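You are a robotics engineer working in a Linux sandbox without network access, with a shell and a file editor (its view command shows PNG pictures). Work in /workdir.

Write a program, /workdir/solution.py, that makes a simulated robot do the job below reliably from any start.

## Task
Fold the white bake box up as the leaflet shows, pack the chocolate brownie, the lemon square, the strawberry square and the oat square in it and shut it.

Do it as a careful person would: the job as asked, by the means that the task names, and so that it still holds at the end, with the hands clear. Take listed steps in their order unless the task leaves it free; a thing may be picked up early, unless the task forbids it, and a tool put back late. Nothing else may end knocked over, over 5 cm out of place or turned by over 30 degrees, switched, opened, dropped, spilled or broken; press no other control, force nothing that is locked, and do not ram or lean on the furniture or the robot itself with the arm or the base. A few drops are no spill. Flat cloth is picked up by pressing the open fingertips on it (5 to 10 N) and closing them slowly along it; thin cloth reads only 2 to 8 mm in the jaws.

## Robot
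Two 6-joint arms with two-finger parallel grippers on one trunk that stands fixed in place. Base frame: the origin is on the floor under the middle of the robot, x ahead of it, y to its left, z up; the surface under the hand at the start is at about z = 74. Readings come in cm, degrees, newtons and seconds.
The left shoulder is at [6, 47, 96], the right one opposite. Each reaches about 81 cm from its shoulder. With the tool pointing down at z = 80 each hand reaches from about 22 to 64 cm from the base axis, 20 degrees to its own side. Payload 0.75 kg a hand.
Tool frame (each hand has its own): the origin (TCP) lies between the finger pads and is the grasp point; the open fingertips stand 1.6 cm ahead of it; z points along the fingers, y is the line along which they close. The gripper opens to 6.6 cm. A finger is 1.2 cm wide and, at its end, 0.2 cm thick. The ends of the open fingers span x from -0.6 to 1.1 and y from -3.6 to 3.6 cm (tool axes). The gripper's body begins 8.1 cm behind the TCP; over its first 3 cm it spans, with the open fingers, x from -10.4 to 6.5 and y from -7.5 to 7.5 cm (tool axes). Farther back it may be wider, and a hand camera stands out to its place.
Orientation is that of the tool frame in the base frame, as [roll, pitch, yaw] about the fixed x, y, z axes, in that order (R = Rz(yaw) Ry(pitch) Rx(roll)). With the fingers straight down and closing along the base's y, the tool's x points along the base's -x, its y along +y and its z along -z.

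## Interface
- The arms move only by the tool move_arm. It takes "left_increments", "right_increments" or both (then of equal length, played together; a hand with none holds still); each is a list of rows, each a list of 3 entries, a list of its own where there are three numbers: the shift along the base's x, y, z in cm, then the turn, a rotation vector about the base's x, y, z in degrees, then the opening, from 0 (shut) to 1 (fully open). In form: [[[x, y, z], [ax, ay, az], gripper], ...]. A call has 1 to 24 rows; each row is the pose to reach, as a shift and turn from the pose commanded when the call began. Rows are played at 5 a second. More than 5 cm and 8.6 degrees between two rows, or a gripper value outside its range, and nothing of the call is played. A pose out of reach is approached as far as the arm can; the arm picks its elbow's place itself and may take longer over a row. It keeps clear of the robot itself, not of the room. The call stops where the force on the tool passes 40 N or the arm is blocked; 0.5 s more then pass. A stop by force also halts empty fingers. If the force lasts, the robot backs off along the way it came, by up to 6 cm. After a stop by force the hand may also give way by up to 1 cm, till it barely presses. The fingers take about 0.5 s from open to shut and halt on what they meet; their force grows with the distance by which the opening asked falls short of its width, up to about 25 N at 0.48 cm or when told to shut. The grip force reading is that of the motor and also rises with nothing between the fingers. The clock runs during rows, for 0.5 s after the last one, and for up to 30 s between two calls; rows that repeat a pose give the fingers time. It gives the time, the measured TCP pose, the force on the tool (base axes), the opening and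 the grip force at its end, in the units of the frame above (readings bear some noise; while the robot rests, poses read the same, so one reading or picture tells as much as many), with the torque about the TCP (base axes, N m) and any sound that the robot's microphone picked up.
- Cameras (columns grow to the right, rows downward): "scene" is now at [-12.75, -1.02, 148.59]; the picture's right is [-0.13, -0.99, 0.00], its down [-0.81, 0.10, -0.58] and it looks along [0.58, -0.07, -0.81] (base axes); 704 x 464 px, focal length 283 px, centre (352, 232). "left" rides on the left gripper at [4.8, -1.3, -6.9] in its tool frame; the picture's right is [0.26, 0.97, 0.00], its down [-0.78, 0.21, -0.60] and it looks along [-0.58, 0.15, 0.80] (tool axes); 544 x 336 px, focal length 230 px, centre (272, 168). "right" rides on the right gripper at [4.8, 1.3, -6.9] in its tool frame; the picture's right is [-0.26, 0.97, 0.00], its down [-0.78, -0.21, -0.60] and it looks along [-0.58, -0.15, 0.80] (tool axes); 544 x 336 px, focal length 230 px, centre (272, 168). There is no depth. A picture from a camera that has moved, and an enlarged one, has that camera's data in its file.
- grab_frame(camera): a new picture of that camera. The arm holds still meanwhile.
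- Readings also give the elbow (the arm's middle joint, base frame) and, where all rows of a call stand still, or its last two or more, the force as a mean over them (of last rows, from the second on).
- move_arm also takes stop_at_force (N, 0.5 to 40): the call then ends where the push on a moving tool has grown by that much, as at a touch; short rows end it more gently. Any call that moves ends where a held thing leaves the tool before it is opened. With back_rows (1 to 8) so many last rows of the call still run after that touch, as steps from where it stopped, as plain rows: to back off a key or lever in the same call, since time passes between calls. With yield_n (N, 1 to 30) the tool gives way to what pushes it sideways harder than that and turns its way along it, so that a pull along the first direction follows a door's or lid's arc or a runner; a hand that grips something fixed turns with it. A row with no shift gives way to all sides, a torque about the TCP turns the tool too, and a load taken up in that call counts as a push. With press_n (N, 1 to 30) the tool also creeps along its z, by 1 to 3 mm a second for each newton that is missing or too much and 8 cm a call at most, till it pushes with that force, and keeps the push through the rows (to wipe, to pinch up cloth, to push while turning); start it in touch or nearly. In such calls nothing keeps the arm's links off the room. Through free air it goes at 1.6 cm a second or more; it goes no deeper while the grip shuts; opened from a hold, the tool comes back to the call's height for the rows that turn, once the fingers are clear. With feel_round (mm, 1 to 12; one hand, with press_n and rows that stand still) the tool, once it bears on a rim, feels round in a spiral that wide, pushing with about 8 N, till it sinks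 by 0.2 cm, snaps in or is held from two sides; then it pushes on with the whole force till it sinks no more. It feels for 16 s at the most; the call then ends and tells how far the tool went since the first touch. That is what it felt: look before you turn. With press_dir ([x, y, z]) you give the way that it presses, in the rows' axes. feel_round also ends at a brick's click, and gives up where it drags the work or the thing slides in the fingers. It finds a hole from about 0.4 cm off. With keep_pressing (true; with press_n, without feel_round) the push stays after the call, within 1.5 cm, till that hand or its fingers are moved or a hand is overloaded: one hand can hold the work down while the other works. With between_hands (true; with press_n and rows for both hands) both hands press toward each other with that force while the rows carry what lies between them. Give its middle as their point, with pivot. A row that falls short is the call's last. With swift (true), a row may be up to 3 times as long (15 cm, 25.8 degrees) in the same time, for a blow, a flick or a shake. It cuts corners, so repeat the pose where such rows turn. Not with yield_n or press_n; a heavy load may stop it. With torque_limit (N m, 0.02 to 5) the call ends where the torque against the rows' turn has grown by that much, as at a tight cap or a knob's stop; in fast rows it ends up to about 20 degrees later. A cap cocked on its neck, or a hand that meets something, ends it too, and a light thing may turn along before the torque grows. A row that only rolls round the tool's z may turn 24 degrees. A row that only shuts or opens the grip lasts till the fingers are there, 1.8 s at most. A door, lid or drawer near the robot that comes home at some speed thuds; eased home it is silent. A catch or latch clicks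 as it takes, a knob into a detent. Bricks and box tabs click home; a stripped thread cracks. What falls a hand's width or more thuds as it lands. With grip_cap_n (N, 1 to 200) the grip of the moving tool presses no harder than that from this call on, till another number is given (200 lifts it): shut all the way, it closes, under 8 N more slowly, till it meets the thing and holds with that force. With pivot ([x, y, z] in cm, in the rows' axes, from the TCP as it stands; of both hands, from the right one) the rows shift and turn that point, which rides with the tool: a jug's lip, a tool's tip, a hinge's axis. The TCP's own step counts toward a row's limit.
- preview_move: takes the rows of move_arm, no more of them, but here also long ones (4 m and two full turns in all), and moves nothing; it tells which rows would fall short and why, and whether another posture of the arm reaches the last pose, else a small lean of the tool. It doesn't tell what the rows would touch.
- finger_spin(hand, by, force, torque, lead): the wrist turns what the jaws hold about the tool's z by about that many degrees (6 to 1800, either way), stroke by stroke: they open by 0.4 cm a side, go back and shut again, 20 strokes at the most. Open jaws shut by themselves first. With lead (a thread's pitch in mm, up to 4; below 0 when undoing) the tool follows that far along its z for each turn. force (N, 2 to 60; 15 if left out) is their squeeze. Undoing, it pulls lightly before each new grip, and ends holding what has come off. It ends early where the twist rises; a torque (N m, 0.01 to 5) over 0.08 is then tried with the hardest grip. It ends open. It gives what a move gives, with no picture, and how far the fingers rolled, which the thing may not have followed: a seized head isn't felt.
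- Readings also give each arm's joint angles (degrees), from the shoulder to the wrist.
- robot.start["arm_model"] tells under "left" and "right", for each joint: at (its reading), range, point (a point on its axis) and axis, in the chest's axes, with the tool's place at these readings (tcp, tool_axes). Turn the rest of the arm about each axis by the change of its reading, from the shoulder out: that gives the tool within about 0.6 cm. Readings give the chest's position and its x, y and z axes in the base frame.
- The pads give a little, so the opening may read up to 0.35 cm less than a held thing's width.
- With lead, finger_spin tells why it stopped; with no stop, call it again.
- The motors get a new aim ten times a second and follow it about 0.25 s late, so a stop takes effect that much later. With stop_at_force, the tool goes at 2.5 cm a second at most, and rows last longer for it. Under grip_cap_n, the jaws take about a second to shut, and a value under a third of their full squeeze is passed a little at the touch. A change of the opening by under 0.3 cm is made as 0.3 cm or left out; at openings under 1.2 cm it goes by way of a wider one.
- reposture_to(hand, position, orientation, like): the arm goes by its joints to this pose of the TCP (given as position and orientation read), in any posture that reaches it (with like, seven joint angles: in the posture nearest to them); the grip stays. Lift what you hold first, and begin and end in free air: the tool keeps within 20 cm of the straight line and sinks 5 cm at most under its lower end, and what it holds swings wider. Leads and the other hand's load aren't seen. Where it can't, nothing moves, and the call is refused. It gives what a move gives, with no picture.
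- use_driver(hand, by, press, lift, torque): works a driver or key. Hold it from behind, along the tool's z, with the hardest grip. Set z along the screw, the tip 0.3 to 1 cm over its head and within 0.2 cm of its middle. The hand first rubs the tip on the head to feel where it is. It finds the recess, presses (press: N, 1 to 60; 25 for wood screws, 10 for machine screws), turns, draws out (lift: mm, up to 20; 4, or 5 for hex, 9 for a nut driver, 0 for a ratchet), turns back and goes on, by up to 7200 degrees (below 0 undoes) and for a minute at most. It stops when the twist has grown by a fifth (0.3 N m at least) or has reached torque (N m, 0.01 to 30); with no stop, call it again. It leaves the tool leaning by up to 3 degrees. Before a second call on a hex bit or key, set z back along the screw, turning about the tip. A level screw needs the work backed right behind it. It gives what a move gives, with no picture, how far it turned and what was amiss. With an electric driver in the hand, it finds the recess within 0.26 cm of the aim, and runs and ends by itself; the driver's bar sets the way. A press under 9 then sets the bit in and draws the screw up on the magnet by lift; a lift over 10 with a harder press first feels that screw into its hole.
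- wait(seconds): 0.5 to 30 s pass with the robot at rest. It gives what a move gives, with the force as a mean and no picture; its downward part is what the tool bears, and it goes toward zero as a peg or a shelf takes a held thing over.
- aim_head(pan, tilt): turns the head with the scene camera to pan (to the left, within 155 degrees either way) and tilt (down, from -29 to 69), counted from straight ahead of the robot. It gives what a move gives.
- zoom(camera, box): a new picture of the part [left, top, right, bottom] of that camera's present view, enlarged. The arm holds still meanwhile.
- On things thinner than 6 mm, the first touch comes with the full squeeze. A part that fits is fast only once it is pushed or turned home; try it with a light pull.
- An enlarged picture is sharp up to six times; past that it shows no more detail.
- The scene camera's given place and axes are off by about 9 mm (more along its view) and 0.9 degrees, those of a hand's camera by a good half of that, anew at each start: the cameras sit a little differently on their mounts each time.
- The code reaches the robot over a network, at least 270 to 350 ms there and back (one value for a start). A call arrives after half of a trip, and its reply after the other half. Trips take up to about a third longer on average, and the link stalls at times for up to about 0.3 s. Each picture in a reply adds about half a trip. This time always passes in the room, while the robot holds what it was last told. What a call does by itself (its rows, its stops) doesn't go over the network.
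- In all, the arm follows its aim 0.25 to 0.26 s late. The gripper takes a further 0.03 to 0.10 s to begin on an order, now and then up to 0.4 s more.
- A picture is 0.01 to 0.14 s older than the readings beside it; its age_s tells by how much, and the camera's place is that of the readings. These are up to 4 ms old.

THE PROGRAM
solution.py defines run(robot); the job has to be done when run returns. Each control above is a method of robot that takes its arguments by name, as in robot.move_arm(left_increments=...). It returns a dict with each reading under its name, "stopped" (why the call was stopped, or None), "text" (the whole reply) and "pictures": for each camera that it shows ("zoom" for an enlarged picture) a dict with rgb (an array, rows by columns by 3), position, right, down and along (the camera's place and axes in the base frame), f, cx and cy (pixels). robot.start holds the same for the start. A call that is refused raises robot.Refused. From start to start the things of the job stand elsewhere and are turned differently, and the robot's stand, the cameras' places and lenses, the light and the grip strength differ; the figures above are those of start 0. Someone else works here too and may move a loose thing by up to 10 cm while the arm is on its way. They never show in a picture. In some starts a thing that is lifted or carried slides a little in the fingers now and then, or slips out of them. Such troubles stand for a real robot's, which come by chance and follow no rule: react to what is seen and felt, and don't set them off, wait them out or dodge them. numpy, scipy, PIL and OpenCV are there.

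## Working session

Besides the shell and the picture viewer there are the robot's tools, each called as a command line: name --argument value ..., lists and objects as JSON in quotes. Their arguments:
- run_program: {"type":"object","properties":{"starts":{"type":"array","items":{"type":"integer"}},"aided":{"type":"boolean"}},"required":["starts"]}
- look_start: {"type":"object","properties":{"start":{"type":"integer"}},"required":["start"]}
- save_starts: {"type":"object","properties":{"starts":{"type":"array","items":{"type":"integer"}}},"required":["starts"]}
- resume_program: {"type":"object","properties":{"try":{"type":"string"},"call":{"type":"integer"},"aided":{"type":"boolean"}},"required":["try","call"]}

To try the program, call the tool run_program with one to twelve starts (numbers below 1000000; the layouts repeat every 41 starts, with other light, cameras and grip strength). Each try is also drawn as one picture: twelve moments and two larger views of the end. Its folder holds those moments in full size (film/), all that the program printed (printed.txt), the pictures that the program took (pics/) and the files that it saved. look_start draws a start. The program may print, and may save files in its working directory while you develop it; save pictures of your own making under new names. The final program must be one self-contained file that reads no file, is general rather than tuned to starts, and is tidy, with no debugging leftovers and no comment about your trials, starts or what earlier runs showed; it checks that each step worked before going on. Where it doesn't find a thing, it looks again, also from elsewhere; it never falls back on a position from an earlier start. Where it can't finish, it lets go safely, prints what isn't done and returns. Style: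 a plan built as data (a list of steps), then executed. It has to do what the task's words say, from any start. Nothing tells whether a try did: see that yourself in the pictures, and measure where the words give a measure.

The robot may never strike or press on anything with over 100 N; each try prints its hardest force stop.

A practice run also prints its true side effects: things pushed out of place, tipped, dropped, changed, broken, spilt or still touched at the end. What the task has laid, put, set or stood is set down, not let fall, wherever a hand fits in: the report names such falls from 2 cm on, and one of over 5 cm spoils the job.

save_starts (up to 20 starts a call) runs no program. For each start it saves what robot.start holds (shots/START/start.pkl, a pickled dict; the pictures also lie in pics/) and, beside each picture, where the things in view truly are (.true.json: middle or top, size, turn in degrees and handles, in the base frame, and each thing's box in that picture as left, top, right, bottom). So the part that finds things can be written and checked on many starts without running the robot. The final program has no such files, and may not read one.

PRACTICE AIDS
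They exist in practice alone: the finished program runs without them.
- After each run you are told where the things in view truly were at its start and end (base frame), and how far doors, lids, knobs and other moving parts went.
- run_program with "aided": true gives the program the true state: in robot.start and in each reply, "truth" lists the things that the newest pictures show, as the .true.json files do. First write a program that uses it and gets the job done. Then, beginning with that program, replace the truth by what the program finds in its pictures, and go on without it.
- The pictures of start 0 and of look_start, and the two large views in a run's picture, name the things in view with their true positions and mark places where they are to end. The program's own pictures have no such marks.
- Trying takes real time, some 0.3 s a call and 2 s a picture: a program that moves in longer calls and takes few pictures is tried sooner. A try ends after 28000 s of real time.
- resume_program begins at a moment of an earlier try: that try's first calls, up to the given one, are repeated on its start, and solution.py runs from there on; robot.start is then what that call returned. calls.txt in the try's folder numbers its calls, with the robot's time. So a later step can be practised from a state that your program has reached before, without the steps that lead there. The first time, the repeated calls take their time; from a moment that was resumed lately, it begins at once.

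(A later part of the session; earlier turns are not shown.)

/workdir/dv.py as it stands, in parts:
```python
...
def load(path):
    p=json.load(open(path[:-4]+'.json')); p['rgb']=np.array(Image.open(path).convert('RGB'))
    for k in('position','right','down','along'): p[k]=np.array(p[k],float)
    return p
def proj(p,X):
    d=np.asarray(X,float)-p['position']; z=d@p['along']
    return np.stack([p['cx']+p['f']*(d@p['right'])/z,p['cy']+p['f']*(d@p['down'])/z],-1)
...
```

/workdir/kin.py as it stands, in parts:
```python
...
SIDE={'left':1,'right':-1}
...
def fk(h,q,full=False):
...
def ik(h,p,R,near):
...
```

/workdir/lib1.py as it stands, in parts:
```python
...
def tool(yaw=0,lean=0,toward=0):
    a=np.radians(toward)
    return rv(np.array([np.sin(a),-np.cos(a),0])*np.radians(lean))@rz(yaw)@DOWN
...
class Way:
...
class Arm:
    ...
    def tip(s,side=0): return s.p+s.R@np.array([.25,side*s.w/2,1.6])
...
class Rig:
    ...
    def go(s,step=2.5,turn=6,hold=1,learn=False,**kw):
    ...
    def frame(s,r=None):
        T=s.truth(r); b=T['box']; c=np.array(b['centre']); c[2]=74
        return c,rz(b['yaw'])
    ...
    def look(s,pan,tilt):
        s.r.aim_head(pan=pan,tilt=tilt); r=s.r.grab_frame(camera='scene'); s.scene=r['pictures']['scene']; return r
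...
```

```bash
cd /workdir; cat kin.py lib1.py
```

```text
import numpy as np
from scipy.spatial.transform import Rotation as Rot
SIDE={'left':1,'right':-1}
UP,BEND,FORE,HAND=30.585,np.radians(11.23),30.0,19.97
def Rx(a): c,s=np.cos(a),np.sin(a); return np.array([[1,0,0],[0,c,-s],[0,s,c]])
def Ry(a): c,s=np.cos(a),np.sin(a); return np.array([[c,0,s],[0,1,0],[-s,0,c]])
def Rz(a): c,s=np.cos(a),np.sin(a); return np.array([[c,-s,0],[s,c,0],[0,0,1]])
def fk(h,q,full=False):
    s=SIDE[h]; S=np.array([6,47*s,96.])
    A=Rz(-s*q[0]); E=S+A@Ry(q[1]+BEND)[:,2]*UP
    F=A@Ry(q[1]+q[2]); W=E+F[:,2]*FORE
    G=F@Rz(-s*q[3]); R=G@Ry(q[4])@Rz(-s*q[5])
    p=W+R[:,2]*HAND
    if not full: return p,R
    ax=np.array([[0,0,-s],A[:,1],A[:,1],-s*F[:,2],G[:,1],-s*R[:,2]]); pts=np.array([S,S,E,W,W,W])
    return p,R,ax,pts
def ik(h,p,R,near):
    s=SIDE[h]; d=p-R[:,2]*HAND-np.array([6,47*s,96.])
    L=min(np.linalg.norm(d),UP+FORE-1e-3)
    q1=-s*np.arctan2(d[1],d[0]); a=np.arctan2(np.hypot(d[0],d[1]),d[2])
    q2=a-np.arccos((UP**2+L*L-FORE**2)/(2*UP*L))-BEND
    q3=a+np.arccos((FORE**2+L*L-UP**2)/(2*FORE*L))-q2
    M=(Rz(-s*q1)@Ry(q2+q3)).T@R
    b=np.arccos(np.clip(M[2,2],-1,1)); a4=np.arctan2(M[1,2],M[0,2]); a6=np.arctan2(M[2,1],-M[2,0])
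    best=None
    for w in (np.array([-s*a4,b,-s*a6]),np.array([-s*(a4+np.pi),-b,-s*(a6+np.pi)])):
        w=near[3:]+(w-near[3:]+np.pi)%(2*np.pi)-np.pi
        if best is None or np.abs(w-near[3:]).sum()<np.abs(best-near[3:]).sum(): best=w
    return np.r_[q1,q2,q3,best]
def joints(r,h): return np.radians(np.delete(r[h+'_joint angles'],2))
import json, pickle
np.set_printoptions(precision=2,suppress=True,linewidth=170)
DOWN=np.diag([-1.,1,-1])
KP=np.array([43,265,227,10.4,37,10.4])
def rz(a): return Rz(np.radians(a))
def rv(v): return Rot.from_rotvec(v).as_matrix()
def logR(R): return Rot.from_matrix(R).as_rotvec()
def tool(yaw=0,lean=0,toward=0):
    a=np.radians(toward)
    return rv(np.array([np.sin(a),-np.cos(a),0])*np.radians(lean))@rz(yaw)@DOWN
def grav(h,q):
    p,R,ax,pts=fk(h,q,True); S,E,W=pts[1],pts[2],pts[3]
    ms=[(.79,S+.7*(E-S),2),(.32,E+.35*(W-E),3),(.41,E+.83*(W-E),4),(.115,W+.23*(p-W),5),(.6,W+.65*(p-W),6)]
    return np.array([sum(ax[j]@np.cross((c-pts[j])/100,[0,0,-9.81*m]) for m,c,n in ms if j<n) for j in range(6)])
class Way:
    def __init__(s,tip,R,g=0,F=(0,0,0),side=0,w=None):
        s.R=R; s.g=g; s.F=np.array(F,float); s.side=side; s.tip=np.array(tip,float); s.w=g*6.6 if w is None else w
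        s.p=s.tip-R@np.array([.25,side*s.w/2,1.6])
class Arm:
    def __init__(s,h,r):
        s.h=h; s.dir=np.zeros(6); s.trim=np.zeros((3,6)); s.read(r); s.want=Way(s.tip(),s.R,1.)
    def read(s,r):
        s.r=r; s.p=np.array(r[s.h+'_position']); s.R=Rot.from_euler('xyz',r[s.h+'_orientation'],degrees=True).as_matrix()
        s.q=ik(s.h,s.p,s.R,joints(r,s.h)); s.w=r[s.h+'_width']
    def tip(s,side=0): return s.p+s.R@np.array([.25,side*s.w/2,1.6])
    def lead(s,q,d,F,tip):
        g=grav(s.h,q); p,R,ax,pts=fk(s.h,q,True)
        e=np.array([.14,.3+.13*abs(g[1]),.47,.2,.22,.13])*d-np.array([0,.2,.12,.8,.75,0])*g
        return np.radians(e)+s.trim[d.astype(int)+1,np.arange(6)]+(np.cross(ax,(tip-pts)/100)@F)/KP
class Rig:
    def __init__(s,robot,home=True):
        s.r=robot; s.last=robot.start; s.arm={h:Arm(h,s.last) for h in SIDE}
        for h in SIDE:
            a=s.arm[h]
            if home:
                P=np.array([33,25*SIDE[h],100.]); s.last=robot.reposture_to(hand=h,position=list(P),orientation=[180,0,180])
                a.cp,a.cR=P,DOWN; a.read(s.last); a.want=Way(a.tip(),a.R,1.); a.qw=a.q
    def go(s,step=2.5,turn=6,hold=1,learn=False,**kw):
        ways={h:kw.pop(h) for h in SIDE if h in kw}
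        rows={h:[] for h in ways}; q0={h:s.arm[h].q for h in ways}
        for k in range(len(next(iter(ways.values())))):
            n=1
            for h in ways:
                w,w0=ways[h][k],s.arm[h].want
                n=max(n,np.linalg.norm(w.p-w0.p)/step,np.degrees(np.linalg.norm(logR(w.R@w0.R.T)))/turn,abs(w.w-w0.w)/2/step)
            n=int(np.ceil(n-1e-6))
            for h in ways:
                a=s.arm[h]; w,w0=ways[h][k],a.want; t0=w0.p+w0.R@np.array([.25,w.side*w0.w/2,1.6]); r=logR(w.R@w0.R.T)
                for i in range(1,n+1):
                    u=i/n; m=Way(t0+(w.tip-t0)*u,rv(r*u)@w0.R,w0.g+(w.g-w0.g)*u,w0.F+(w.F-w0.F)*u,w.side,w0.w+(w.w-w0.w)*u)
                    q=ik(h,m.p,m.R,a.qw); d=q-a.qw
                    a.dir=np.where(abs(d)>2e-4,np.sign(d),a.dir); a.qw=q
                    rows[h].append((*fk(h,q+a.lead(q,a.dir,m.F,m.tip)),m.g))
                a.want=w
        # keep rows within limits
        out={h:[] for h in ways}; prev={h:(s.arm[h].cp,s.arm[h].cR) for h in ways}
        for k in range(len(rows[h])):
            n=int(np.ceil(max(max(np.linalg.norm(rows[h][k][0]-prev[h][0])/4.9,np.degrees(np.linalg.norm(logR(rows[h][k][1]@prev[h][1].T)))/8.4,.01) for h in ways)))
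            for h in ways:
                p,R,g=rows[h][k]; p0,R0=prev[h]
                out[h]+=[(p0+(p-p0)*i/n,rv(logR(R@R0.T)*i/n)@R0,g) for i in range(1,n+1)]; prev[h]=(p,R)
        for h in ways: out[h]+=[out[h][-1]]*hold
        for k in range(0,len(out[h]),24):
            args={}
            for h in ways:
                a=s.arm[h]; part=out[h][k:k+24]
                args[h+'_increments']=[[list(p-a.cp),list(np.degrees(logR(R@a.cR.T))),float(np.clip(g,0,1))] for p,R,g in part]
                a.cp,a.cR=part[-1][:2]
            s.last=s.r.move_arm(**args,**kw)
            for a in s.arm.values(): a.read(s.last)
            ex=[l for l in s.last['text'].split('\n') if not any(l.startswith(x) for x in('time','left_','right_','chest','head','left joints','right joints'))]
            if ex: print('  !!',ex)
            if s.last['stopped']:
                for h in ways: a=s.arm[h]; a.cp,a.cR=a.p,a.R; a.want=Way(a.tip(),a.R,a.want.g); a.qw=a.q
                break
        if learn and not s.last['stopped']:
            for h in ways:
                a=s.arm[h]; j=np.arange(6); ok=abs(a.q-q0[h])>np.radians(.3)
                a.trim[a.dir.astype(int)+1,j]+=np.where(ok,.6*np.clip(a.qw-a.q,-.01,.01),0)
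        return s.last
    def show(s,h,tag='',frame=None):
        a=s.arm[h]; L=s.last; t=a.tip(a.want.side); e=a.p-a.want.p; F=np.array(L[h+'_ft_force'])
        if frame is not None: t=(t-frame[0])@frame[1]; e=e@frame[1]; F=F@frame[1]
        print(tag,h[0],'tip',t,'err',e,np.degrees(logR(a.R@a.want.R.T)).round(1),'F',F.round(0),'w',L[h+'_width'],end=' '); s.angles()
    def truth(s,r=None):
        return {t['name'].replace('white bake box','').strip() or 'box':t for t in (r or s.last).get('truth',[])}
    def angles(s,tag='',r=None):
        T=s.truth(r); b=T.get('box'); ab=lambda k:''.join(w[0] for w in k.split()) if k!='lid' else k
        print(tag,b and (b['centre'],b['yaw'],b['tilt']),' '.join('%s=%.0f'%(ab(k),t['now']) for k,t in T.items() if 'now' in t and abs(t['now'])>0.5))
    def frame(s,r=None):
        T=s.truth(r); b=T['box']; c=np.array(b['centre']); c[2]=74
        return c,rz(b['yaw'])
    def zoom(s,X,half=50):
        p=s.scene; d=np.array(X)-p['position']
        u,v=p['cx']+p['f']*d@p['right']/(d@p['along']), p['cy']+p['f']*d@p['down']/(d@p['along'])
        return s.r.zoom(camera='scene',box=[u-half*1.5,v-half,u+half*1.5,v+half])
    def look(s,pan,tilt):
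        s.r.aim_head(pan=pan,tilt=tilt); r=s.r.grab_frame(camera='scene'); s.scene=r['pictures']['scene']; return r
import builtins
_log=open('log.txt','w')
def print(*a,**k): builtins.print(*a,**k,file=_log,flush=True)
def touch(G,h,mk,z0=1.2,f=3):
    """mk(z,fz)->Way ; lower until the tip stops; returns height of contact"""
    G.go(**{h:[mk(z0+.6,0)]},learn=True); G.go(**{h:[mk(z0,0)]},step=.3,learn=True)
    z=z0
    for i in range(10):
        z-=.3; w=mk(z,0); G.go(**{h:[w]},step=.3)
        a=G.arm[h]; e=a.tip(w.side)[2]-w.tip[2]
        if e>.33: break
    z+=e; G.go(**{h:[mk(z,-f)]}); return z
```

```bash
cd /workdir; cat prim.py exp.py; cat dv.py mont.py last.sh
```

```text
def az(v): return np.degrees(np.arctan2(v[1],v[0]))
def side_up(G,h,sx,yaw,over=21):
    a=G.arm[h]; fr=c,RB=G.frame(); u=RB[:,0]*sx; H=c+u*8.15
    T=lambda al: tool(yaw,al,az(u))      # fingertips lean outward = wrist rolls inward
    out=1 if (T(0)[:,1]@u)>0 else -1
    P=lambda d,z: H+u*d+[0,0,z]
    zs=[]
    for al,side,d in((-10,out,5.5),(8,-out,-1.1)):
        W=lambda z,f=0:Way(P(d,z),T(al),1,F=(0,0,-f),side=side)
        G.go(**{h:[W(7)]},learn=True); G.go(**{h:[W(2)]},learn=True); G.go(**{h:[W(0.1,3)]},step=.4)
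        zs.append(a.tip(side)[2]-74); G.go(**{h:[W(2)]})
    a0=np.degrees(np.arcsin((zs[0]-zs[1])/6.6)); print('touch',zs,a0)
    W=lambda z,f=0,w=6.6:Way(P(2.2,z),T(a0),w/6.6,F=(0,0,-f))
    zm=np.mean(zs)
    G.go(**{h:[W(2)]},learn=True); G.go(**{h:[W(zm,12)]},step=.4); G.show(h,'press',fr)
    G.go(**{h:[W(zm,12,5.0)]},step=.2,hold=3); G.show(h,'pinch %s'%G.last[h+'_gripper_force'],fr)
    p=a.tip(-out); p[2]=74+zs[1]
    K=lambda al,w,ww=None,f=10:Way(p,T(al),w/6.6,F=(0,0,-f),side=-out,w=ww)
    G.go(**{h:[K(38,4.6,5.05)]},turn=3,hold=2); G.show(h,'roll %s'%G.last[h+'_gripper_force'],fr)
    for k in range(2):
        G.go(**{h:[K(38,5.8)]},hold=2); G.show(h,'open',fr)
        G.go(**{h:[K(3,5.8)]},turn=4,hold=2); G.show(h,'back',fr)
        w=5.8
        while w>0.5:
            w-=.4; G.go(**{h:[K(3,w)]},hold=2); G.show(h,'close %.1f %s'%(w,G.last[h+'_gripper_force']),fr)
            if a.w-w>.25: break
        if w<.5: break
        G.go(**{h:[K(38,w,a.w)]},turn=3,hold=2); G.show(h,'roll %s'%G.last[h+'_gripper_force'],fr)
    if a.w>1:
        G.go(**{h:[K(38,4.5)]},hold=2); G.go(**{h:[K(3,4.5)]},turn=4,hold=2); G.show(h,'back',fr)
    G.go(**{h:[K(3,.1,.3)]},step=.3,hold=2); G.show(h,'clamp %s'%G.last[h+'_gripper_force'],fr)
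    G.go(**{h:[K(over,.1,.3,6)]},turn=3,hold=2); G.show(h,'over',fr)
    G.go(**{h:[K(0,.1,.3,3)]},turn=3); G.show(h,'upright',fr)
    G.go(**{h:[Way(a.tip()+[0,0,.5],T(0),.3)]},hold=2); G.show(h,'free',fr)
    G.go(**{h:[Way(a.tip()+[0,0,7],T(0),.3)]}); G.show(h,'up',fr)
def run(robot):
    G=Rig(robot); r=G.look(5,50); G.last=r; Y=G.truth(r)['box']['yaw']
    side_up(G,'left',-1,Y-90)
    side_up(G,'left',1,Y-90)
    G.zoom(G.frame()[0])
import json, numpy as np, cv2
from PIL import Image
def load(path):
    p=json.load(open(path[:-4]+'.json')); p['rgb']=np.array(Image.open(path).convert('RGB'))
    for k in('position','right','down','along'): p[k]=np.array(p[k],float)
    return p
def proj(p,X):
    d=np.asarray(X,float)-p['position']; z=d@p['along']
    return np.stack([p['cx']+p['f']*(d@p['right'])/z,p['cy']+p['f']*(d@p['down'])/z],-1)
def rect(p,c,yaw,z,xr,yr,s):
    a=np.radians(yaw); ex=np.array([np.cos(a),np.sin(a),0]); ey=np.array([-np.sin(a),np.cos(a),0])
    # image: columns = -y , rows = -x
    ys=np.arange(yr[1],yr[0],-1/s); xs=np.arange(xr[1],xr[0],-1/s)
    X=np.array([c[0],c[1],z])+xs[:,None,None]*ex+ys[None,:,None]*ey
    uv=proj(p,X).astype(np.float32)
    return cv2.remap(p['rgb'],uv[...,0]-.5,uv[...,1]-.5,cv2.INTER_CUBIC)
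import sys
from PIL import Image
cols=int(sys.argv[1]); sc=float(sys.argv[2]); fs=sys.argv[3:]
ims=[Image.open(f).convert('RGB') for f in fs]
ims=[i.resize((int(i.width*sc),int(i.height*sc)),Image.LANCZOS) for i in ims]
w=max(i.width for i in ims);h=max(i.height for i in ims)
W=Image.new('RGB',(w*cols,h*((len(ims)+cols-1)//cols)))
for k,i in enumerate(ims): W.paste(i,(w*(k%cols),h*(k//cols)))
W.save('/tmp/m.png')
#!/bin/bash
d=$(ls -dt /workdir/runs/* | head -1); echo $d; cat $d/log.txt; tail -5 $d/printed.txt
```

View /workdir/start0/pics/000_scene.png

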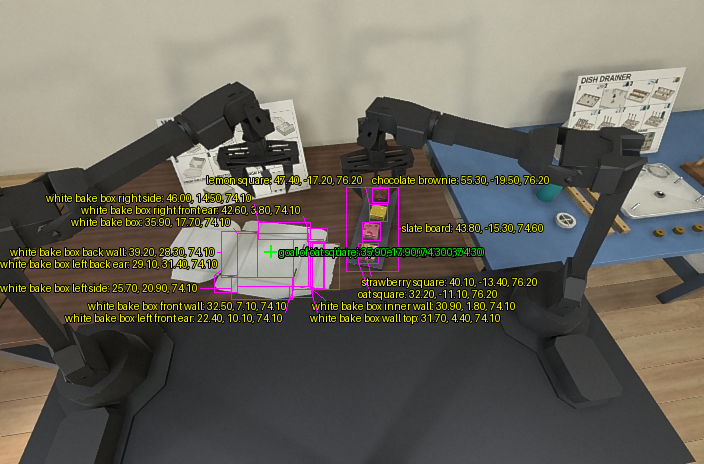

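```bash
cd /workdir; ls runs; ls runs/*014*/ runs/*014*/pics runs/*011*/pics; cat runs/*011*/log.txt; cat runs/*014*/log.txt; ls shots/15 shots/15/pics
```

```text
002_start1
003_start1
004_start15
005_start1
005_start15
005_start8
006_start15
007_start15
008_start15
009_start15
010_start15
011_start15
012_start15
013_start15
014_start15
runs/011_start15/pics:
000_left.json
000_left.png
000_right.json
000_right.png
000_scene.json
000_scene.png
004_scene.json
004_scene.png
018_left.json
018_left.png
019_scene.json
019_scene.png
026_left.json
026_left.png
027_scene.json
027_scene.png
040_zoom.json
040_zoom.png
041_left.json
041_left.png
042_scene.json
042_scene.png

runs/014_start15/:
calls.txt
film
film.png
log.txt
pics
printed.txt
solution.py

runs/014_start15/pics:
000_left.json
000_left.png
000_right.json
000_right.png
000_scene.json
000_scene.png
004_scene.json
004_scene.png
090_zoom.json
090_zoom.png
10 l tip [-14.04   0.31   0.17] err [-0.32  0.27  0.14] [ 0.7  0.3 -0.2] F [-5.  5. 19.] w 6.6  ([41.9, 8.1, 74.1], -8.0, 0) 
-8 l tip [-7.16  0.17  0.41] err [0.01 0.14 0.41] [0.  0.1 0.7] F [-3.  3. 22.] w 6.46  ([41.9, 8.1, 74.1], -8.0, 0) 
[np.float64(0.16528253491037503), np.float64(0.41085116849511394)] 2.1323173803799453
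press l tip [-10.69   0.31   0.28] err [-0.28  0.3  -0.01] [0.5 0.3 0.9] F [-3.  5. 28.] w 6.53  ([41.9, 8.1, 74.1], -8.0, 0) 
0.9 l tip [-10.53   0.32   0.29] err [-0.12  0.31  0.  ] [0.3 0.1 0.7] F [-1.  3. 22.] w 5.95  ([41.8, 8.1, 74.1], -8.0, 0) 
0.7
0.85 l tip [-10.42   0.32   0.31] err [-0.02  0.31  0.02] [ 0.3 -0.1  0.6] F [ 2.  3. 17.] w 5.68  ([41.8, 8.1, 74.1], -8.0, 0) 
1.0
0.8 l tip [-10.39   0.33   0.3 ] err [0.01 0.32 0.01] [ 0.4 -0.2  0.5] F [ 2.  2. 20.] w 5.54  ([41.8, 8.1, 74.1], -8.0, 0) 
7.7
0.75 l tip [-10.44   0.31   0.31] err [-0.04  0.3   0.02] [ 0.4 -0.   0.4] F [-1.  2. 21.] w 5.41  ([41.8, 8.0, 74.1], -8.0, 0) 
12.6
2 l tip [-8.    0.3   0.39] err [-0.42 -0.05  0.  ] [0.1 0.5 0.3] F [-6.  5. 18.] w 5.1  ([41.8, 8.0, 74.1], -8.0, 0) ls=3
9.4
4 l tip [-7.99  0.3   0.39] err [-0.39 -0.04  0.  ] [0.  0.3 0.3] F [-4.  4. 16.] w 5.07  ([41.8, 8.0, 74.1], -8.0, 0) ls=5
9.0
6 l tip [-7.99  0.31  0.41] err [-0.38 -0.04  0.03] [0.4 0.6 0.3] F [-6.  6. 17.] w 5.07  ([41.8, 8.0, 74.1], -8.0, 0) ls=7
8.8
9 l tip [-7.96  0.31  0.43] err [-0.37 -0.04  0.05] [0.4 0.3 0.2] F [-8.  4. 16.] w 5.07  ([41.9, 8.0, 74.1], -8.0, 0) ls=10
8.2
12 l tip [-7.93  0.3   0.41] err [-0.35 -0.05  0.03] [ 0.5 -0.1  0.1] F [-10.   6.  18.] w 5.07  ([41.9, 8.0, 74.1], -8.0, 0) ls=13
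8.1
16 l tip [-7.94  0.3   0.43] err [-0.34 -0.05  0.05] [ 0.7 -0.1 -0.2] F [-11.   5.  19.] w 5.03  ([41.9, 8.0, 74.1], -8.0, 0) ls=17
7.2
20 l tip [-7.91  0.3   0.44] err [-0.31 -0.05  0.05] [ 0.7 -0.6 -0.4] F [-11.   6.  20.] w 5.0  ([41.9, 8.0, 74.1], -8.0, 0) ls=21
6.7
25 l tip [-7.81  0.28  0.45] err [-0.22 -0.06  0.06] [ 0.9 -0.8 -0.9] F [-12.   5.  20.] w 5.0  ([42.0, 7.9, 74.1], -8.0, 0) ls=26
5.7
30 l tip [-7.76  0.3   0.44] err [-0.17 -0.05  0.04] [ 0.8 -1.4 -1.1] F [-12.   3.  20.] w 4.96  ([42.0, 7.9, 74.1], -8.0, 0) ls=30
4.9
open l tip [-7.22  0.44  0.47] err [ 0.45  0.14 -0.04] [ 0.  -2.  -1.1] F [ 7. -7.  6.] w 6.53  ([42.5, 8.0, 74.1], -8.0, 0) ls=11
up l tip [-7.65  0.2   4.67] err [ 0.09 -0.13  0.24] [-0.  -0.3 -0.1] F [-1.  1. -2.] w 6.56  ([42.4, 8.1, 74.2], -8.0, 0) ls=11
touch [np.float64(0.16765806836627917), np.float64(0.4252518124450546)] -2.2367854523000075
press l tip [-10.72   0.3    0.27] err [-0.36  0.28 -0.03] [0.6 0.5 0.5] F [-3.  5. 24.] w 6.53  ([41.9, 8.1, 74.1], -8.0, 0) 
pinch 12.0 l tip [-10.48   0.3    0.3 ] err [-0.12  0.28  0.  ] [ 0.4 -0.   0.3] F [-1.  3. 21.] w 5.37  ([41.7, 8.1, 74.1], -8.0, 0) 
roll 0.1 l tip [-7.88  0.31  0.49] err [-0.02 -0.03 -0.1 ] [ 0.8 -2.1 -1.7] F [-9.  3. 16.] w 4.62  ([41.9, 8.0, 74.1], -8.0, 0) 
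open l tip [-7.61  0.28  0.5 ] err [ 0.14 -0.05 -0.01] [ 0.7 -1.9 -1.4] F [ 1. -5.  7.] w 5.68  ([42.2, 8.0, 74.1], -7.0, 0) 
back l tip [-7.78  0.54  0.43] err [-0.01  0.22  0.02] [-0.2  0.2  0.5] F [ 6. -3.  4.] w 5.85  ([42.1, 8.2, 74.1], -8.0, 0) 
close 5.4 0.0 l tip [-8.04  0.55  0.42] err [-0.23  0.2   0.02] [0.4 0.5 0.6] F [-6.  6. 14.] w 5.41  ([42.0, 8.2, 74.1], -8.0, 0) 
close 5.0 0.1 l tip [-8.11  0.51  0.43] err [-0.25  0.16  0.04] [0.8 0.8 0.5] F [-6.  6. 14.] w 4.93  ([42.0, 8.2, 74.1], -8.0, 0) 
close 4.6 0.0 l tip [-8.15  0.51  0.41] err [-0.31  0.17  0.01] [0.7 0.6 0.4] F [-7.  7. 17.] w 4.56  ([41.9, 8.2, 74.1], -8.0, 0) 
close 4.2 0.0 l tip [-8.22  0.51  0.42] err [-0.35  0.17  0.01] [0.7 0.4 0.4] F [-6.  7. 16.] w 4.08  ([41.9, 8.1, 74.1], -8.0, 0) 
close 3.8 0.1 l tip [-8.21  0.47  0.4 ] err [-0.35  0.14 -0.  ] [0.6 0.7 0.3] F [-6.  6. 17.] w 3.71  ([41.9, 8.1, 74.1], -8.0, 0) 
close 3.4 0.2 l tip [-8.26  0.48  0.42] err [-0.4   0.15  0.01] [0.6 0.6 0.3] F [-7.  8. 17.] w 3.3  ([41.9, 8.1, 74.1], -8.0, 0) 
close 3.0 0.1 l tip [-8.27  0.46  0.4 ] err [-0.4   0.14 -0.01] [0.6 0.6 0.2] F [-9.  8. 18.] w 2.89  ([41.8, 8.1, 74.1], -8.0, 0) 
close 2.6 0.1 l tip [-8.27  0.46  0.42] err [-0.42  0.13 -0.  ] [0.6 0.5 0.2] F [-8.  7. 17.] w 2.52  ([41.8, 8.1, 74.1], -8.0, 0) 
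close 2.2 0.0 l tip [-8.26  0.46  0.39] err [-0.41  0.13 -0.03] [0.6 0.5 0.1] F [-9.  7. 17.] w 2.11  ([41.8, 8.0, 74.1], -8.0, 0) 
close 1.8 0.1 l tip [-8.24  0.42  0.39] err [-0.38  0.09 -0.03] [0.7 0.4 0.1] F [-10.   8.  18.] w 1.7  ([41.8, 8.0, 74.1], -8.0, 0) 
close 1.4 0.0 l tip [-8.21  0.37  0.39] err [-0.35  0.04 -0.04] [0.7 0.4 0.1] F [-9.  7. 18.] w 1.29  ([41.9, 7.9, 74.1], -8.0, 0) 
close 1.0 0.2 l tip [-8.23  0.37  0.4 ] err [-0.36  0.05 -0.03] [ 0.7  0.5 -0.1] F [-8.  7. 16.] w 0.88  ([41.9, 7.9, 74.1], -8.0, 0) 
close 0.6 0.2 l tip [-8.22  0.34  0.37] err [-0.35  0.02 -0.06] [ 0.6  0.3 -0.2] F [-7.  5. 14.] w 0.48  ([41.9, 7.9, 74.1], -8.0, 0) 
close 0.2 0.0 l tip [-8.08  0.29  0.39] err [-0.47 -0.03 -0.03] [ 0.7  0.5 -0.3] F [-8.  5. 16.] w 0.61  ([42.0, 7.8, 74.1], -8.0, 0) 
clamp 22.9 l tip [-8.14  0.32  0.39] err [-0.2   0.   -0.04] [ 0.4  0.  -0.3] F [ 2. -3.  4.] w 0.0  ([41.9, 7.8, 74.1], -9.0, 0) 
over l tip [-8.04  0.37  0.41] err [-0.13  0.04 -0.07] [ 0.5 -0.5 -1. ] F [-9.  5. 10.] w 0.0  ([42.0, 7.7, 74.1], -8.0, 0) 
upright l tip [-7.87  0.33  0.41] err [ 0.08  0.02 -0.02] [0.2 0.2 0. ] F [ 4. -4. -0.] w 0.0  ([42.2, 7.7, 74.1], -8.0, 0) 
free l tip [-7.72  0.12  1.04] err [ 0.14 -0.2   0.13] [-0.3 -0.3  0. ] F [ 1. -0. -3.] w 2.01  ([42.2, 7.7, 74.2], -8.0, 0) 
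up l tip [-7.68  0.12  8.17] err [ 0.03 -0.01  0.13] [-0.1 -0.3  0.1] F [-0.  1. -2.] w 2.01  ([42.2, 7.7, 74.2], -8.0, 0) 
  !! ['left hand out of reach, approached as far as the arm can: row 2 (row 2: joint 2 at its end (1 is at the shoulder); short by 2.3 cm and 0.0 degrees)']
touch [np.float64(1.8969705011801494), np.float64(1.138945761141656)] 6.59510217047552
press l tip [8.75 0.71 0.6 ] err [-1.5   0.68 -0.92] [1.4 3.1 0.4] F [-3.  1.  4.] w 6.56  ([42.2, 7.7, 74.1], -8.0, 0) 
pinch 1.2 l tip [8.66 0.63 0.53] err [-1.59  0.61 -0.99] [1.3 3.5 0.3] F [-3.  2.  8.] w 5.03  ([42.6, 7.6, 74.1], -8.0, 0) 
roll 0.1 l tip [4.8  1.15 1.45] err [-1.34  0.59  0.16] [-0.2  3.2  2. ] F [ 5. -4. -2.] w 4.69  ([42.6, 7.6, 74.2], -8.0, 0) 
open l tip [4.79 1.07 0.83] err [-1.17  0.54 -0.39] [-0.1  3.3  2.4] F [-4.  4.  0.] w 5.81  ([42.6, 7.6, 74.2], -8.0, 0) 
back l tip [5.44 1.21 1.11] err [-0.67  0.55 -0.09] [ 1.3  0.8 -0.1] F [-8.  6.  1.] w 5.81  ([42.6, 7.6, 74.2], -8.0, 0) 
close 5.4 0.0 l tip [5.56 1.14 1.7 ] err [-0.55  0.49  0.51] [1.  0.9 0. ] F [ 9. -7. -2.] w 5.41  ([42.6, 7.6, 74.2], -8.0, 0) 
close 5.0 0.0 l tip [5.58 1.21 1.7 ] err [-0.53  0.56  0.51] [ 1.   1.  -0.1] F [10. -7. -2.] w 5.0  ([42.6, 7.6, 74.2], -8.0, 0) 
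close 4.6 0.0 l tip [5.55 1.19 1.71] err [-0.57  0.54  0.52] [ 0.9  1.  -0.1] F [ 9. -6. -3.] w 4.59  ([42.6, 7.6, 74.2], -8.0, 0) 
close 4.2 0.1 l tip [5.41 1.06 1.75] err [-0.69  0.42  0.57] [ 0.8  0.8 -0.2] F [10. -6. -2.] w 4.22  ([42.6, 7.6, 74.2], -8.0, 0) 
close 3.8 0.1 l tip [5.57 1.07 1.7 ] err [-0.55  0.42  0.53] [ 0.8  0.8 -0.2] F [10. -6. -2.] w 3.81  ([42.6, 7.6, 74.2], -8.0, 0) 
close 3.4 0.2 l tip [5.43 1.02 1.68] err [-0.68  0.38  0.51] [0.8 0.9 0.2] F [ 9. -6. -2.] w 3.4  ([42.6, 7.6, 74.2], -8.0, 0) 
close 3.0 0.0 l tip [5.45 1.1  1.64] err [-0.67  0.47  0.47] [0.8 1.  0.1] F [ 8. -5. -1.] w 2.99  ([42.6, 7.6, 74.2], -8.0, 0) 
close 2.6 0.1 l tip [5.45 1.09 1.7 ] err [-0.67  0.45  0.54] [0.8 1.  0.1] F [ 9. -6. -1.] w 2.58  ([42.6, 7.6, 74.2], -8.0, 0) 
close 2.2 0.1 l tip [5.46 1.12 1.69] err [-0.64  0.49  0.53] [0.7 1.  0. ] F [ 9. -6. -1.] w 2.21  ([42.6, 7.6, 74.2], -8.0, 0) 
close 1.8 0.1 l tip [5.44 1.05 1.62] err [-0.68  0.41  0.47] [ 0.7  1.  -0.1] F [ 8. -6. -2.] w 1.8  ([42.6, 7.6, 74.2], -8.0, 0) 
close 1.4 0.0 l tip [5.42 1.11 1.69] err [-0.7   0.47  0.54] [ 0.6  1.  -0.1] F [ 8. -7. -2.] w 1.39  ([42.6, 7.6, 74.2], -8.0, 0) 
close 1.0 0.0 l tip [5.39 1.12 1.65] err [-0.72  0.48  0.5 ] [0.9 1.2 0.2] F [ 7. -7. -2.] w 0.99  ([42.6, 7.6, 74.2], -8.0, 0) 
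close 0.6 0.0 l tip [5.34 1.02 1.62] err [-0.76  0.39  0.48] [0.8 1.2 0. ] F [ 8. -5. -2.] w 0.61  ([42.6, 7.6, 74.2], -8.0, 0) 
close 0.2 0.0 l tip [5.19 1.   1.59] err [-0.87  0.38  0.45] [0.6 1.5 0.1] F [ 8. -5. -2.] w 0.27  ([42.6, 7.6, 74.2], -8.0, 0) 
clamp 23.8 l tip [5.39 0.94 1.04] err [-0.85  0.3  -0.1 ] [0.9 1.8 0.1] F [-5.  4.  2.] w 0.0  ([42.6, 7.6, 74.2], -8.0, 0) 
over l tip [5.4  0.78 2.23] err [-0.84  0.17  1.05] [-0.2  1.5  0.7] F [ 5. -5. -2.] w 0.0  ([42.6, 7.6, 74.2], -8.0, 0) 
upright l tip [6.04 0.76 2.29] err [-0.25  0.14  1.15] [ 0.2  0.3 -0.1] F [-8.  5.  1.] w 0.0  ([42.6, 7.6, 74.2], -8.0, 0) 
free l tip [5.94 0.8  4.91] err [-0.1   0.04  2.12] [-0.2  0.  -0.1] F [ 8. -5. -2.] w 2.01  ([42.6, 7.6, 74.2], -8.0, 0) 
up l tip [ 6.13  0.65 14.75] err [ 0.17 -0.13  2.84] [-0.8 -0.7 -0.1] F [-1.  1. -2.] w 2.01  ([42.6, 7.6, 74.2], -8.0, 0) 
shots/15:
pics
start.pkl

shots/15/pics:
000_left.json
000_left.png
000_left.true.json
000_right.json
000_right.png
000_right.true.json
000_scene.json
000_scene.png
000_scene.true.json
```

```bash
cd /workdir; python3 mont.py 2 1.2 runs/011_start15/pics/018_left.png runs/011_start15/pics/026_left.png runs/011_start15/pics/040_zoom.png runs/011_start15/pics/041_left.png; cat shots/15/pics/000_scene.true.json | head -c 3000
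```

```text
{"time_s": 0.0, "things": [{"name": "white bake box", "centre": [41.9, 8.1, 74.1], "size": [16.3, 17.3, 0.3], "yaw": -8.0, "tilt": 0, "foot_top_z": [74.0, 74.3], "box": [284, 202, 341, 244]}, {"name": "chocolate brownie", "centre": [56.8, -18.1, 76.2], "size": [5.0, 5.0, 2.0], "yaw": 96.0, "tilt": 0, "foot_top_z": [75.2, 77.2], "box": [376, 175, 393, 189]}, {"name": "white bake box inside", "top": [41.9, 8.3, 74.3], "size": [13.6, 13.6], "yaw": -8.0}, {"name": "lemon square", "centre": [48.7, -19.3, 76.2], "size": [5.0, 5.0, 2.0], "yaw": 89.0, "tilt": 0, "foot_top_z": [75.2, 77.2], "box": [383, 191, 399, 205]}, {"name": "strawberry square", "centre": [40.5, -18.9, 76.2], "size": [5.0, 5.0, 2.0], "yaw": 95.0, "tilt": 0, "foot_top_z": [75.2, 77.2], "box": [385, 209, 403, 225]}, {"name": "oat square", "centre": [32.3, -20.2, 76.2], "size": [5.0, 5.0, 2.0], "yaw": 91.0, "tilt": 0, "foot_top_z": [75.2, 77.2], "box": [392, 228, 411, 245]}, {"name": "slate board", "centre": [44.6, -19.1, 74.6], "size": [11.0, 33.0, 1.2], "yaw": 93.0, "tilt": 0, "foot_top_z": [74.0, 75.2], "box": [369, 175, 420, 253]}, {"name": "white bake box left side", "centre": [31.4, 9.5, 74.1], "moves": "turns", "axis": [0.14, 0.99, 0.0], "pivot": [33.8, 9.2, 74.1], "now": 0.0, "shut_open": [90.0, 0.0], "box": [282, 240, 336, 257]}, {"name": "white bake box inner wall", "centre": [39.6, -8.4, 74.1], "handles": [[39.4, -10.0, 74.1]], "moves": "turns", "axis": [-0.99, 0.14, 0.0], "pivot": [39.9, -6.0, 74.1], "now": 0.0, "shut_open": [90.0, 0.0], "box": [354, 206, 371, 244]}, {"name": "white bake box left back ear", "centre": [32.9, 20.5, 74.1], "handles": [[34.1, 22.5, 74.1]], "moves": "turns", "axis": [0.99, -0.14, 0.0], "pivot": [32.4, 17.8, 74.1], "now": 0.0, "shut_open": [90.0, 0.0], "box":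 [266, 240, 285, 253]}, {"name": "white bake box left front ear", "centre": [29.8, -1.6, 74.1], "handles": [[30.5, -4.0, 74.1]], "moves": "turns", "axis": [-0.99, 0.14, 0.0], "pivot": [30.2, 1.3, 74.1], "now": -0.0, "shut_open": [90.0, 0.0], "box": [335, 244, 355, 257]}, {"name": "white bake box back wall", "centre": [43.4, 19.1, 74.1], "moves": "turns", "axis": [0.99, -0.14, 0.0], "pivot": [43.0, 16.7, 74.1], "now": -0.0, "shut_open": [90.0, 0.0], "box": [269, 201, 293, 241]}, {"name": "white bake box front wall", "centre": [40.4, -2.9, 74.1], "moves": "turns", "axis": [-0.99, 0.14, 0.0], "pivot": [40.7, -0.5, 74.1], "now": -0.0, "shut_open": [90.0, 0.0], "box": [337, 204, 355, 245]}, {"name": "white bake box wall top", "centre": [40.0, -5.7, 74.1], "moves": "turns", "axis": [-0.99, 0.14, 0.0], "pivot": [40.0, -5.3, 74.1], "now": -0.0, "shut_open": [90.0, 0.0], "box": [352, 206, 357, 244]}, {"name": "white bake box right side", "centre": [52.4, 6.7, 74.1], "moves": "turns", "axis": [-0.14, -0.99, 0.0], "pivot": [49.9, 7.0, 74.1], "now": 0.0, "shut_open": [90.0, 0.0], "box": [294, 192, 342, 204]}, {"name": "white bake box right front ear", "centre": [50.9, -4.5, 74.1], "handles": [[50.1, -6.7, 
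```

View /tmp/m.png

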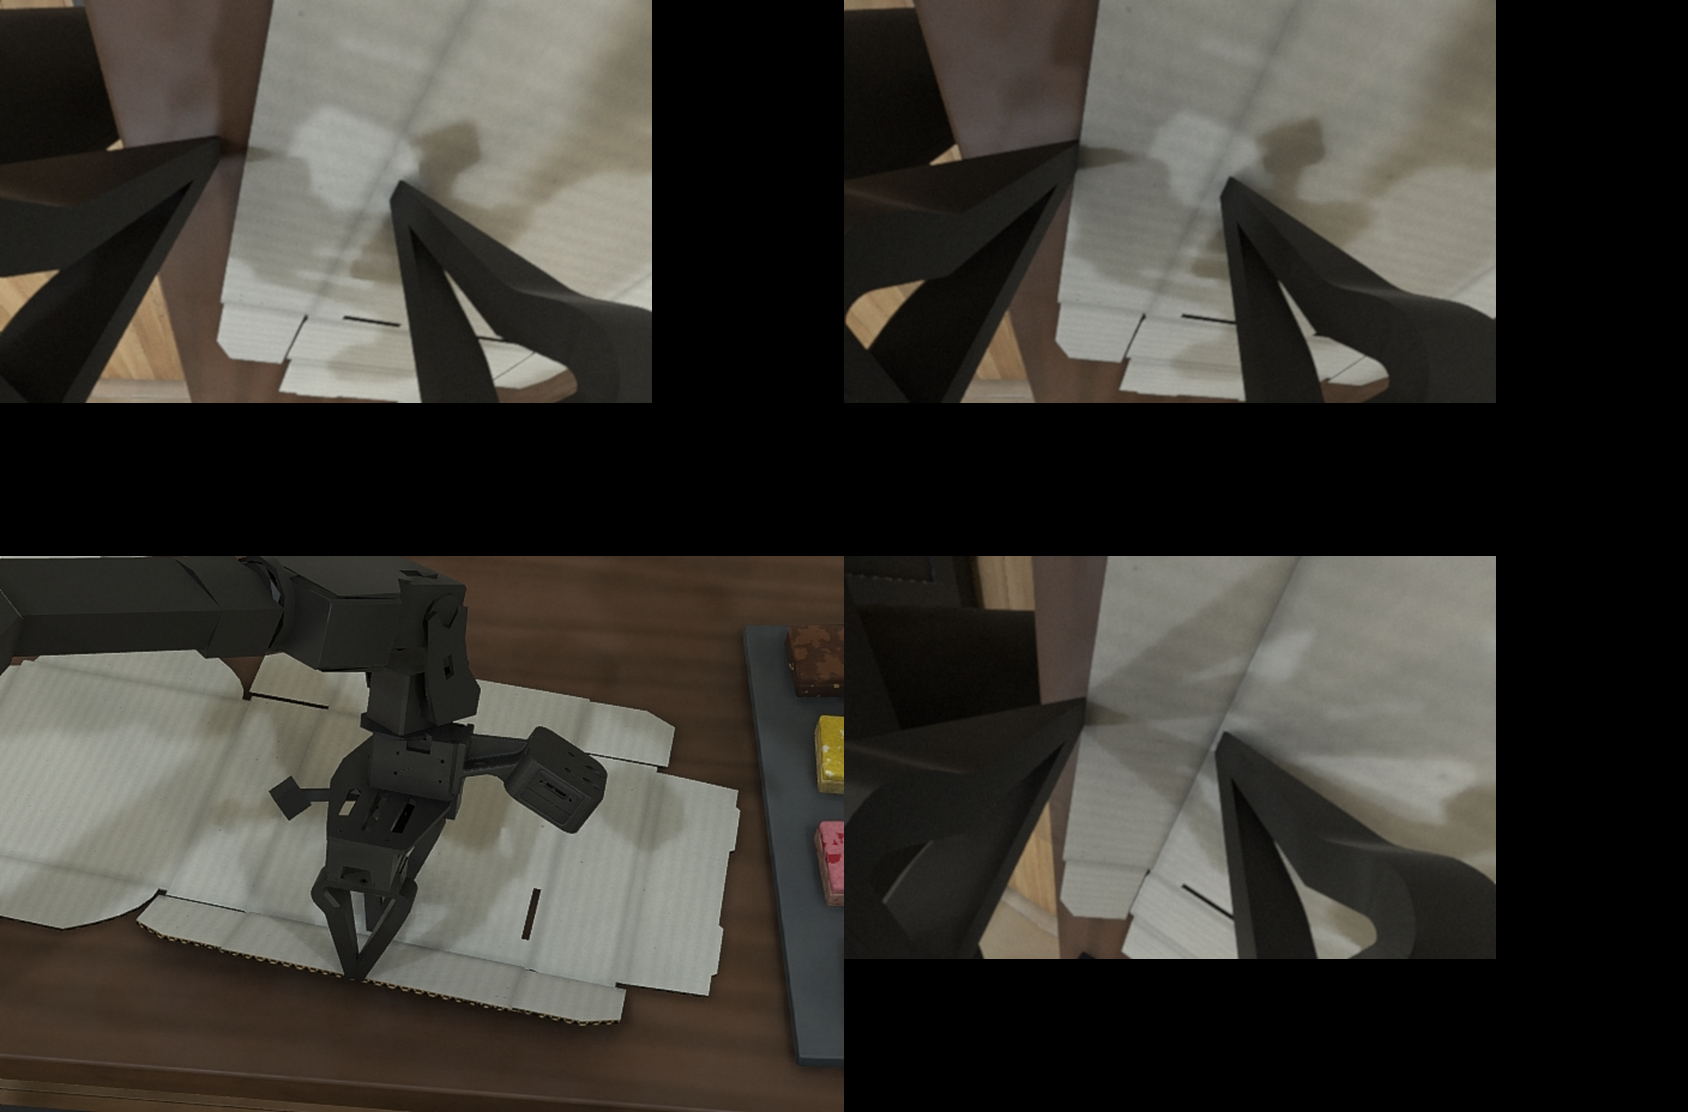

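```bash
cd /workdir; cat > ov.py <<'E'
import sys,json,numpy as np,cv2
from dv import *
half=[(0,-18.9),(2.8,-18.9),(2.8,-19.2),(6.2,-19.2),(6.2,-18.9),(7.65,-18.9),(7.9,-14.25),(7.9,-13.55),(8.3,-13.55),(8.3,-8.65),(8.5,-8.65),(8.5,-14.25),(11.9,-14.25),(12.85,-12.2),(12.85,-8.4),(13,-8.4),(13,8.4),(12.85,8.4),(12.85,12.1),(11.9,14.1),(8.5,14.1),(8.5,8.65),(8.15,8.65),(8.15,13.65),(7.75,13.65),(7.75,14.3),(8.6,14.4),(9.3,14.9),(10.3,15.9),(11.8,18.8),(11.8,27.7),(7.75,29.3),(7.75,29.95),(7.25,29.95),(6.05,34.05),(0,34.05)]
out=np.array(half+[(-x,y) for x,y in half[::-1]])
ims=[]
for n in sys.argv[1:]:
    T=json.load(open(f'shots/{n}/pics/000_scene.true.json'))['things']; b=[t for t in T if t['name']=='white bake box'][0]
    a=np.radians(b['yaw']); R=np.array([[np.cos(a),-np.sin(a)],[np.sin(a),np.cos(a)]])
    X=np.c_[out@R.T+b['centre'][:2],np.full(len(out),74.3)]
    p=load(f'shots/{n}/pics/000_left.png'); im=p['rgb'].copy()
    cv2.polylines(im,[(proj(p,X)*16-8).astype(np.int32)],True,(255,0,0),1,cv2.LINE_AA,4); cv2.putText(im,n,(5,20),0,.7,(255,255,0),2); ims.append(im)
while len(ims)%3: ims.append(ims[0]*0)
Image.fromarray(np.vstack([np.hstack(ims[i:i+3]) for i in range(0,len(ims),3)])).save('/tmp/m.png')
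E
python3 ov.py 0 1 2 3 4 5 6 7 8 9 10 15
```

```text
(no output)
```

View /tmp/m.png

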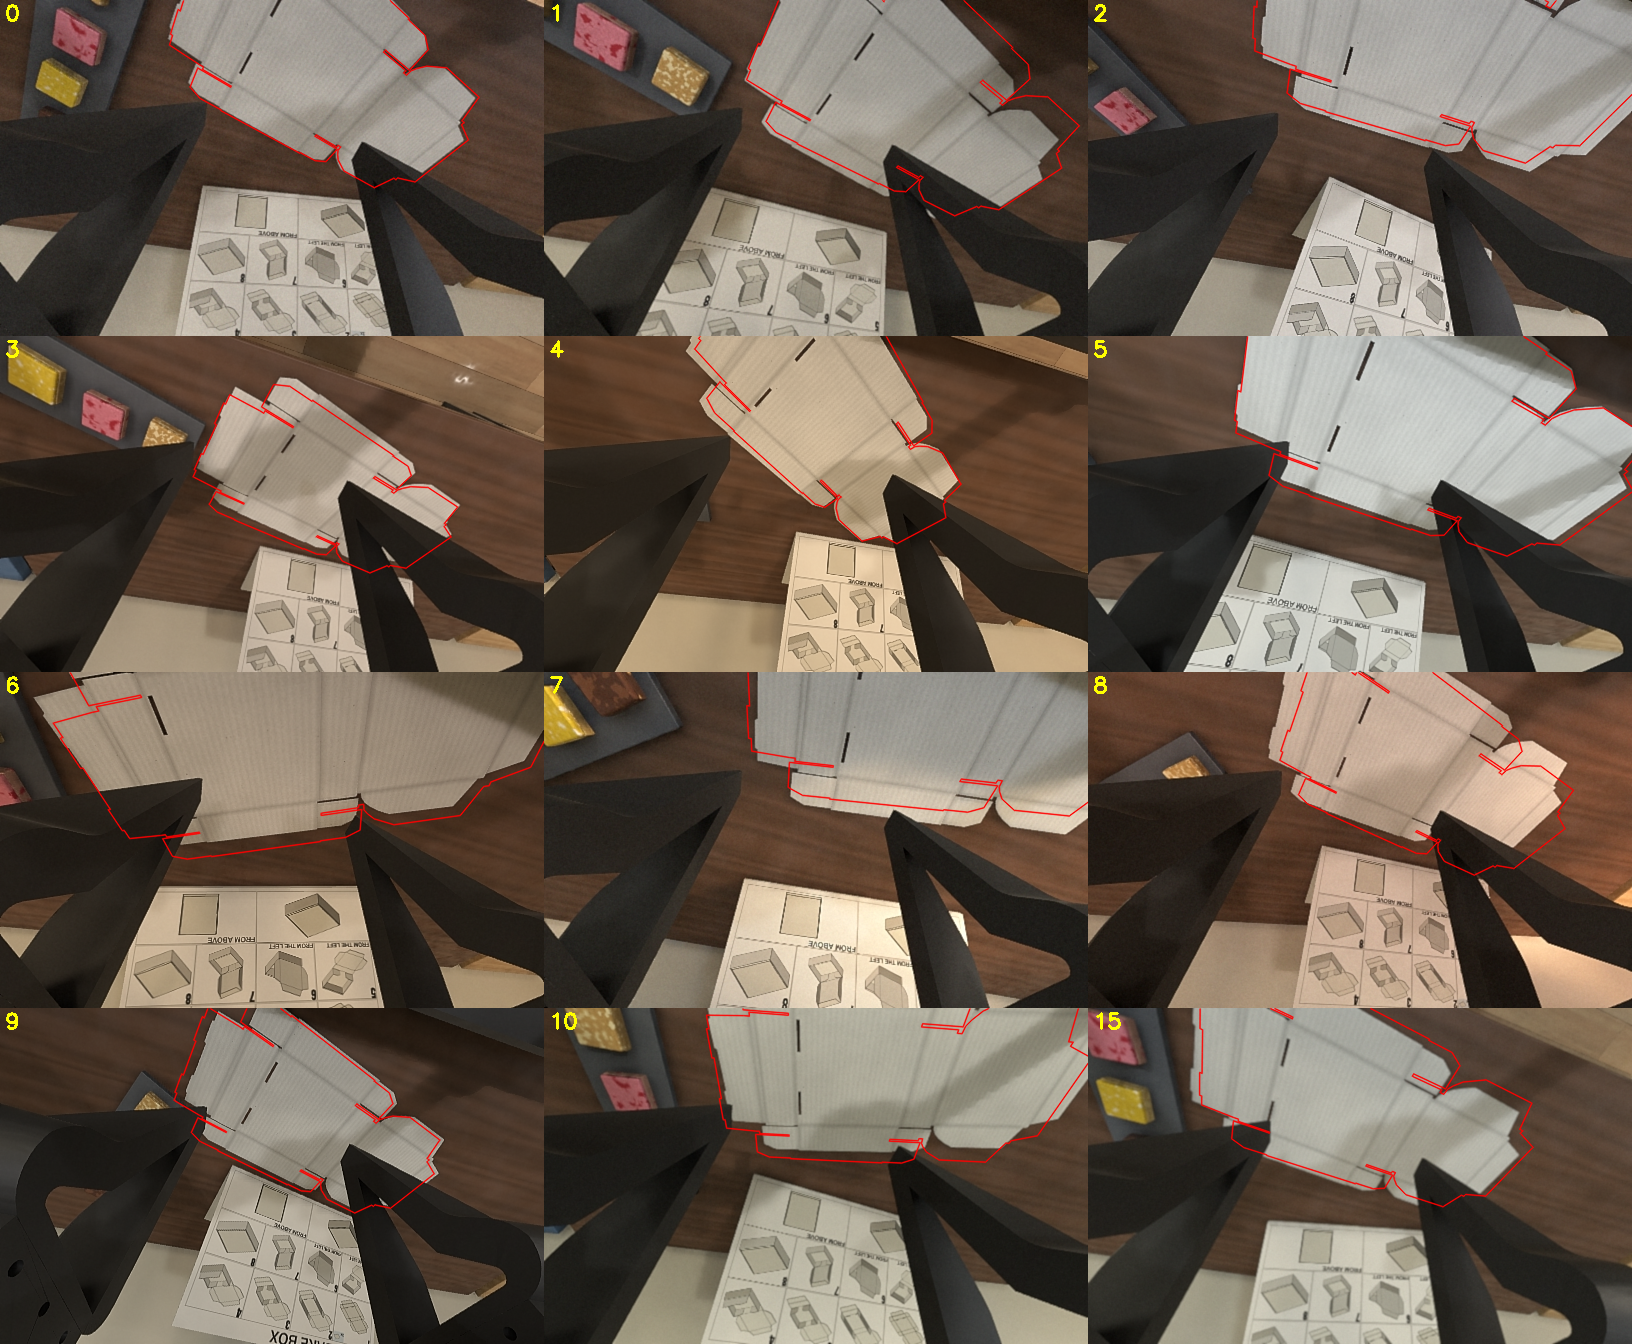

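```bash
cd /workdir; cat > exp.py <<'E'
def run(robot):
    G=Rig(robot); r=G.look(5,50); G.last=r; c,RB=G.frame(r); data=[]
    rng=np.random.default_rng(1)
    for h in SIDE:
        s=SIDE[h]; S=np.array([6,47*s,0]); a=G.arm[h]; n=0
        if h=='right': G.go(left=[Way([30,42,98],tool(0),1)])
        while n<18:
            P=c+RB@np.array([rng.uniform(-9,9),rng.uniform(-8,22) if s>0 else rng.uniform(-18,2),rng.uniform(5,14)])
            R=tool(rng.uniform(-110,20)*s,rng.choice([0,0,20,35]),rng.uniform(0,360))
            w=Way(P,R,rng.choice([0.,.5,1.])); q=ik(h,w.p,w.R,a.qw); W=w.p-R[:,2]*20
            if np.linalg.norm(fk(h,q)[0]-w.p)>.01 or q[1]>1.1 or abs(q[3])>1.3 or W[0]<27 or W[0]>48 or q[4]<.3 or q[4]>2.1 or abs(q[5])>2.9: continue
            n+=1
            G.go(**{h:[Way(a.tip()*[1,1,0]+[0,0,90],a.want.R,w.g),Way(P*[1,1,0]+[0,0,90],R,w.g),w]},step=4.5,turn=8,hold=3)
            r=robot.grab_frame(camera=h); data.append(dict(h=h,pic=r['pictures'][h],p=a.p,R=a.R,q=a.q,w=a.w,dir=a.dir.copy(),c=c,RB=RB,r={k:v for k,v in r.items() if k!='pictures'}))
    pickle.dump(data,open('cal.pkl','wb'))
E
cat kin.py lib1.py exp.py > solution.py
```

```text
(no output)
```

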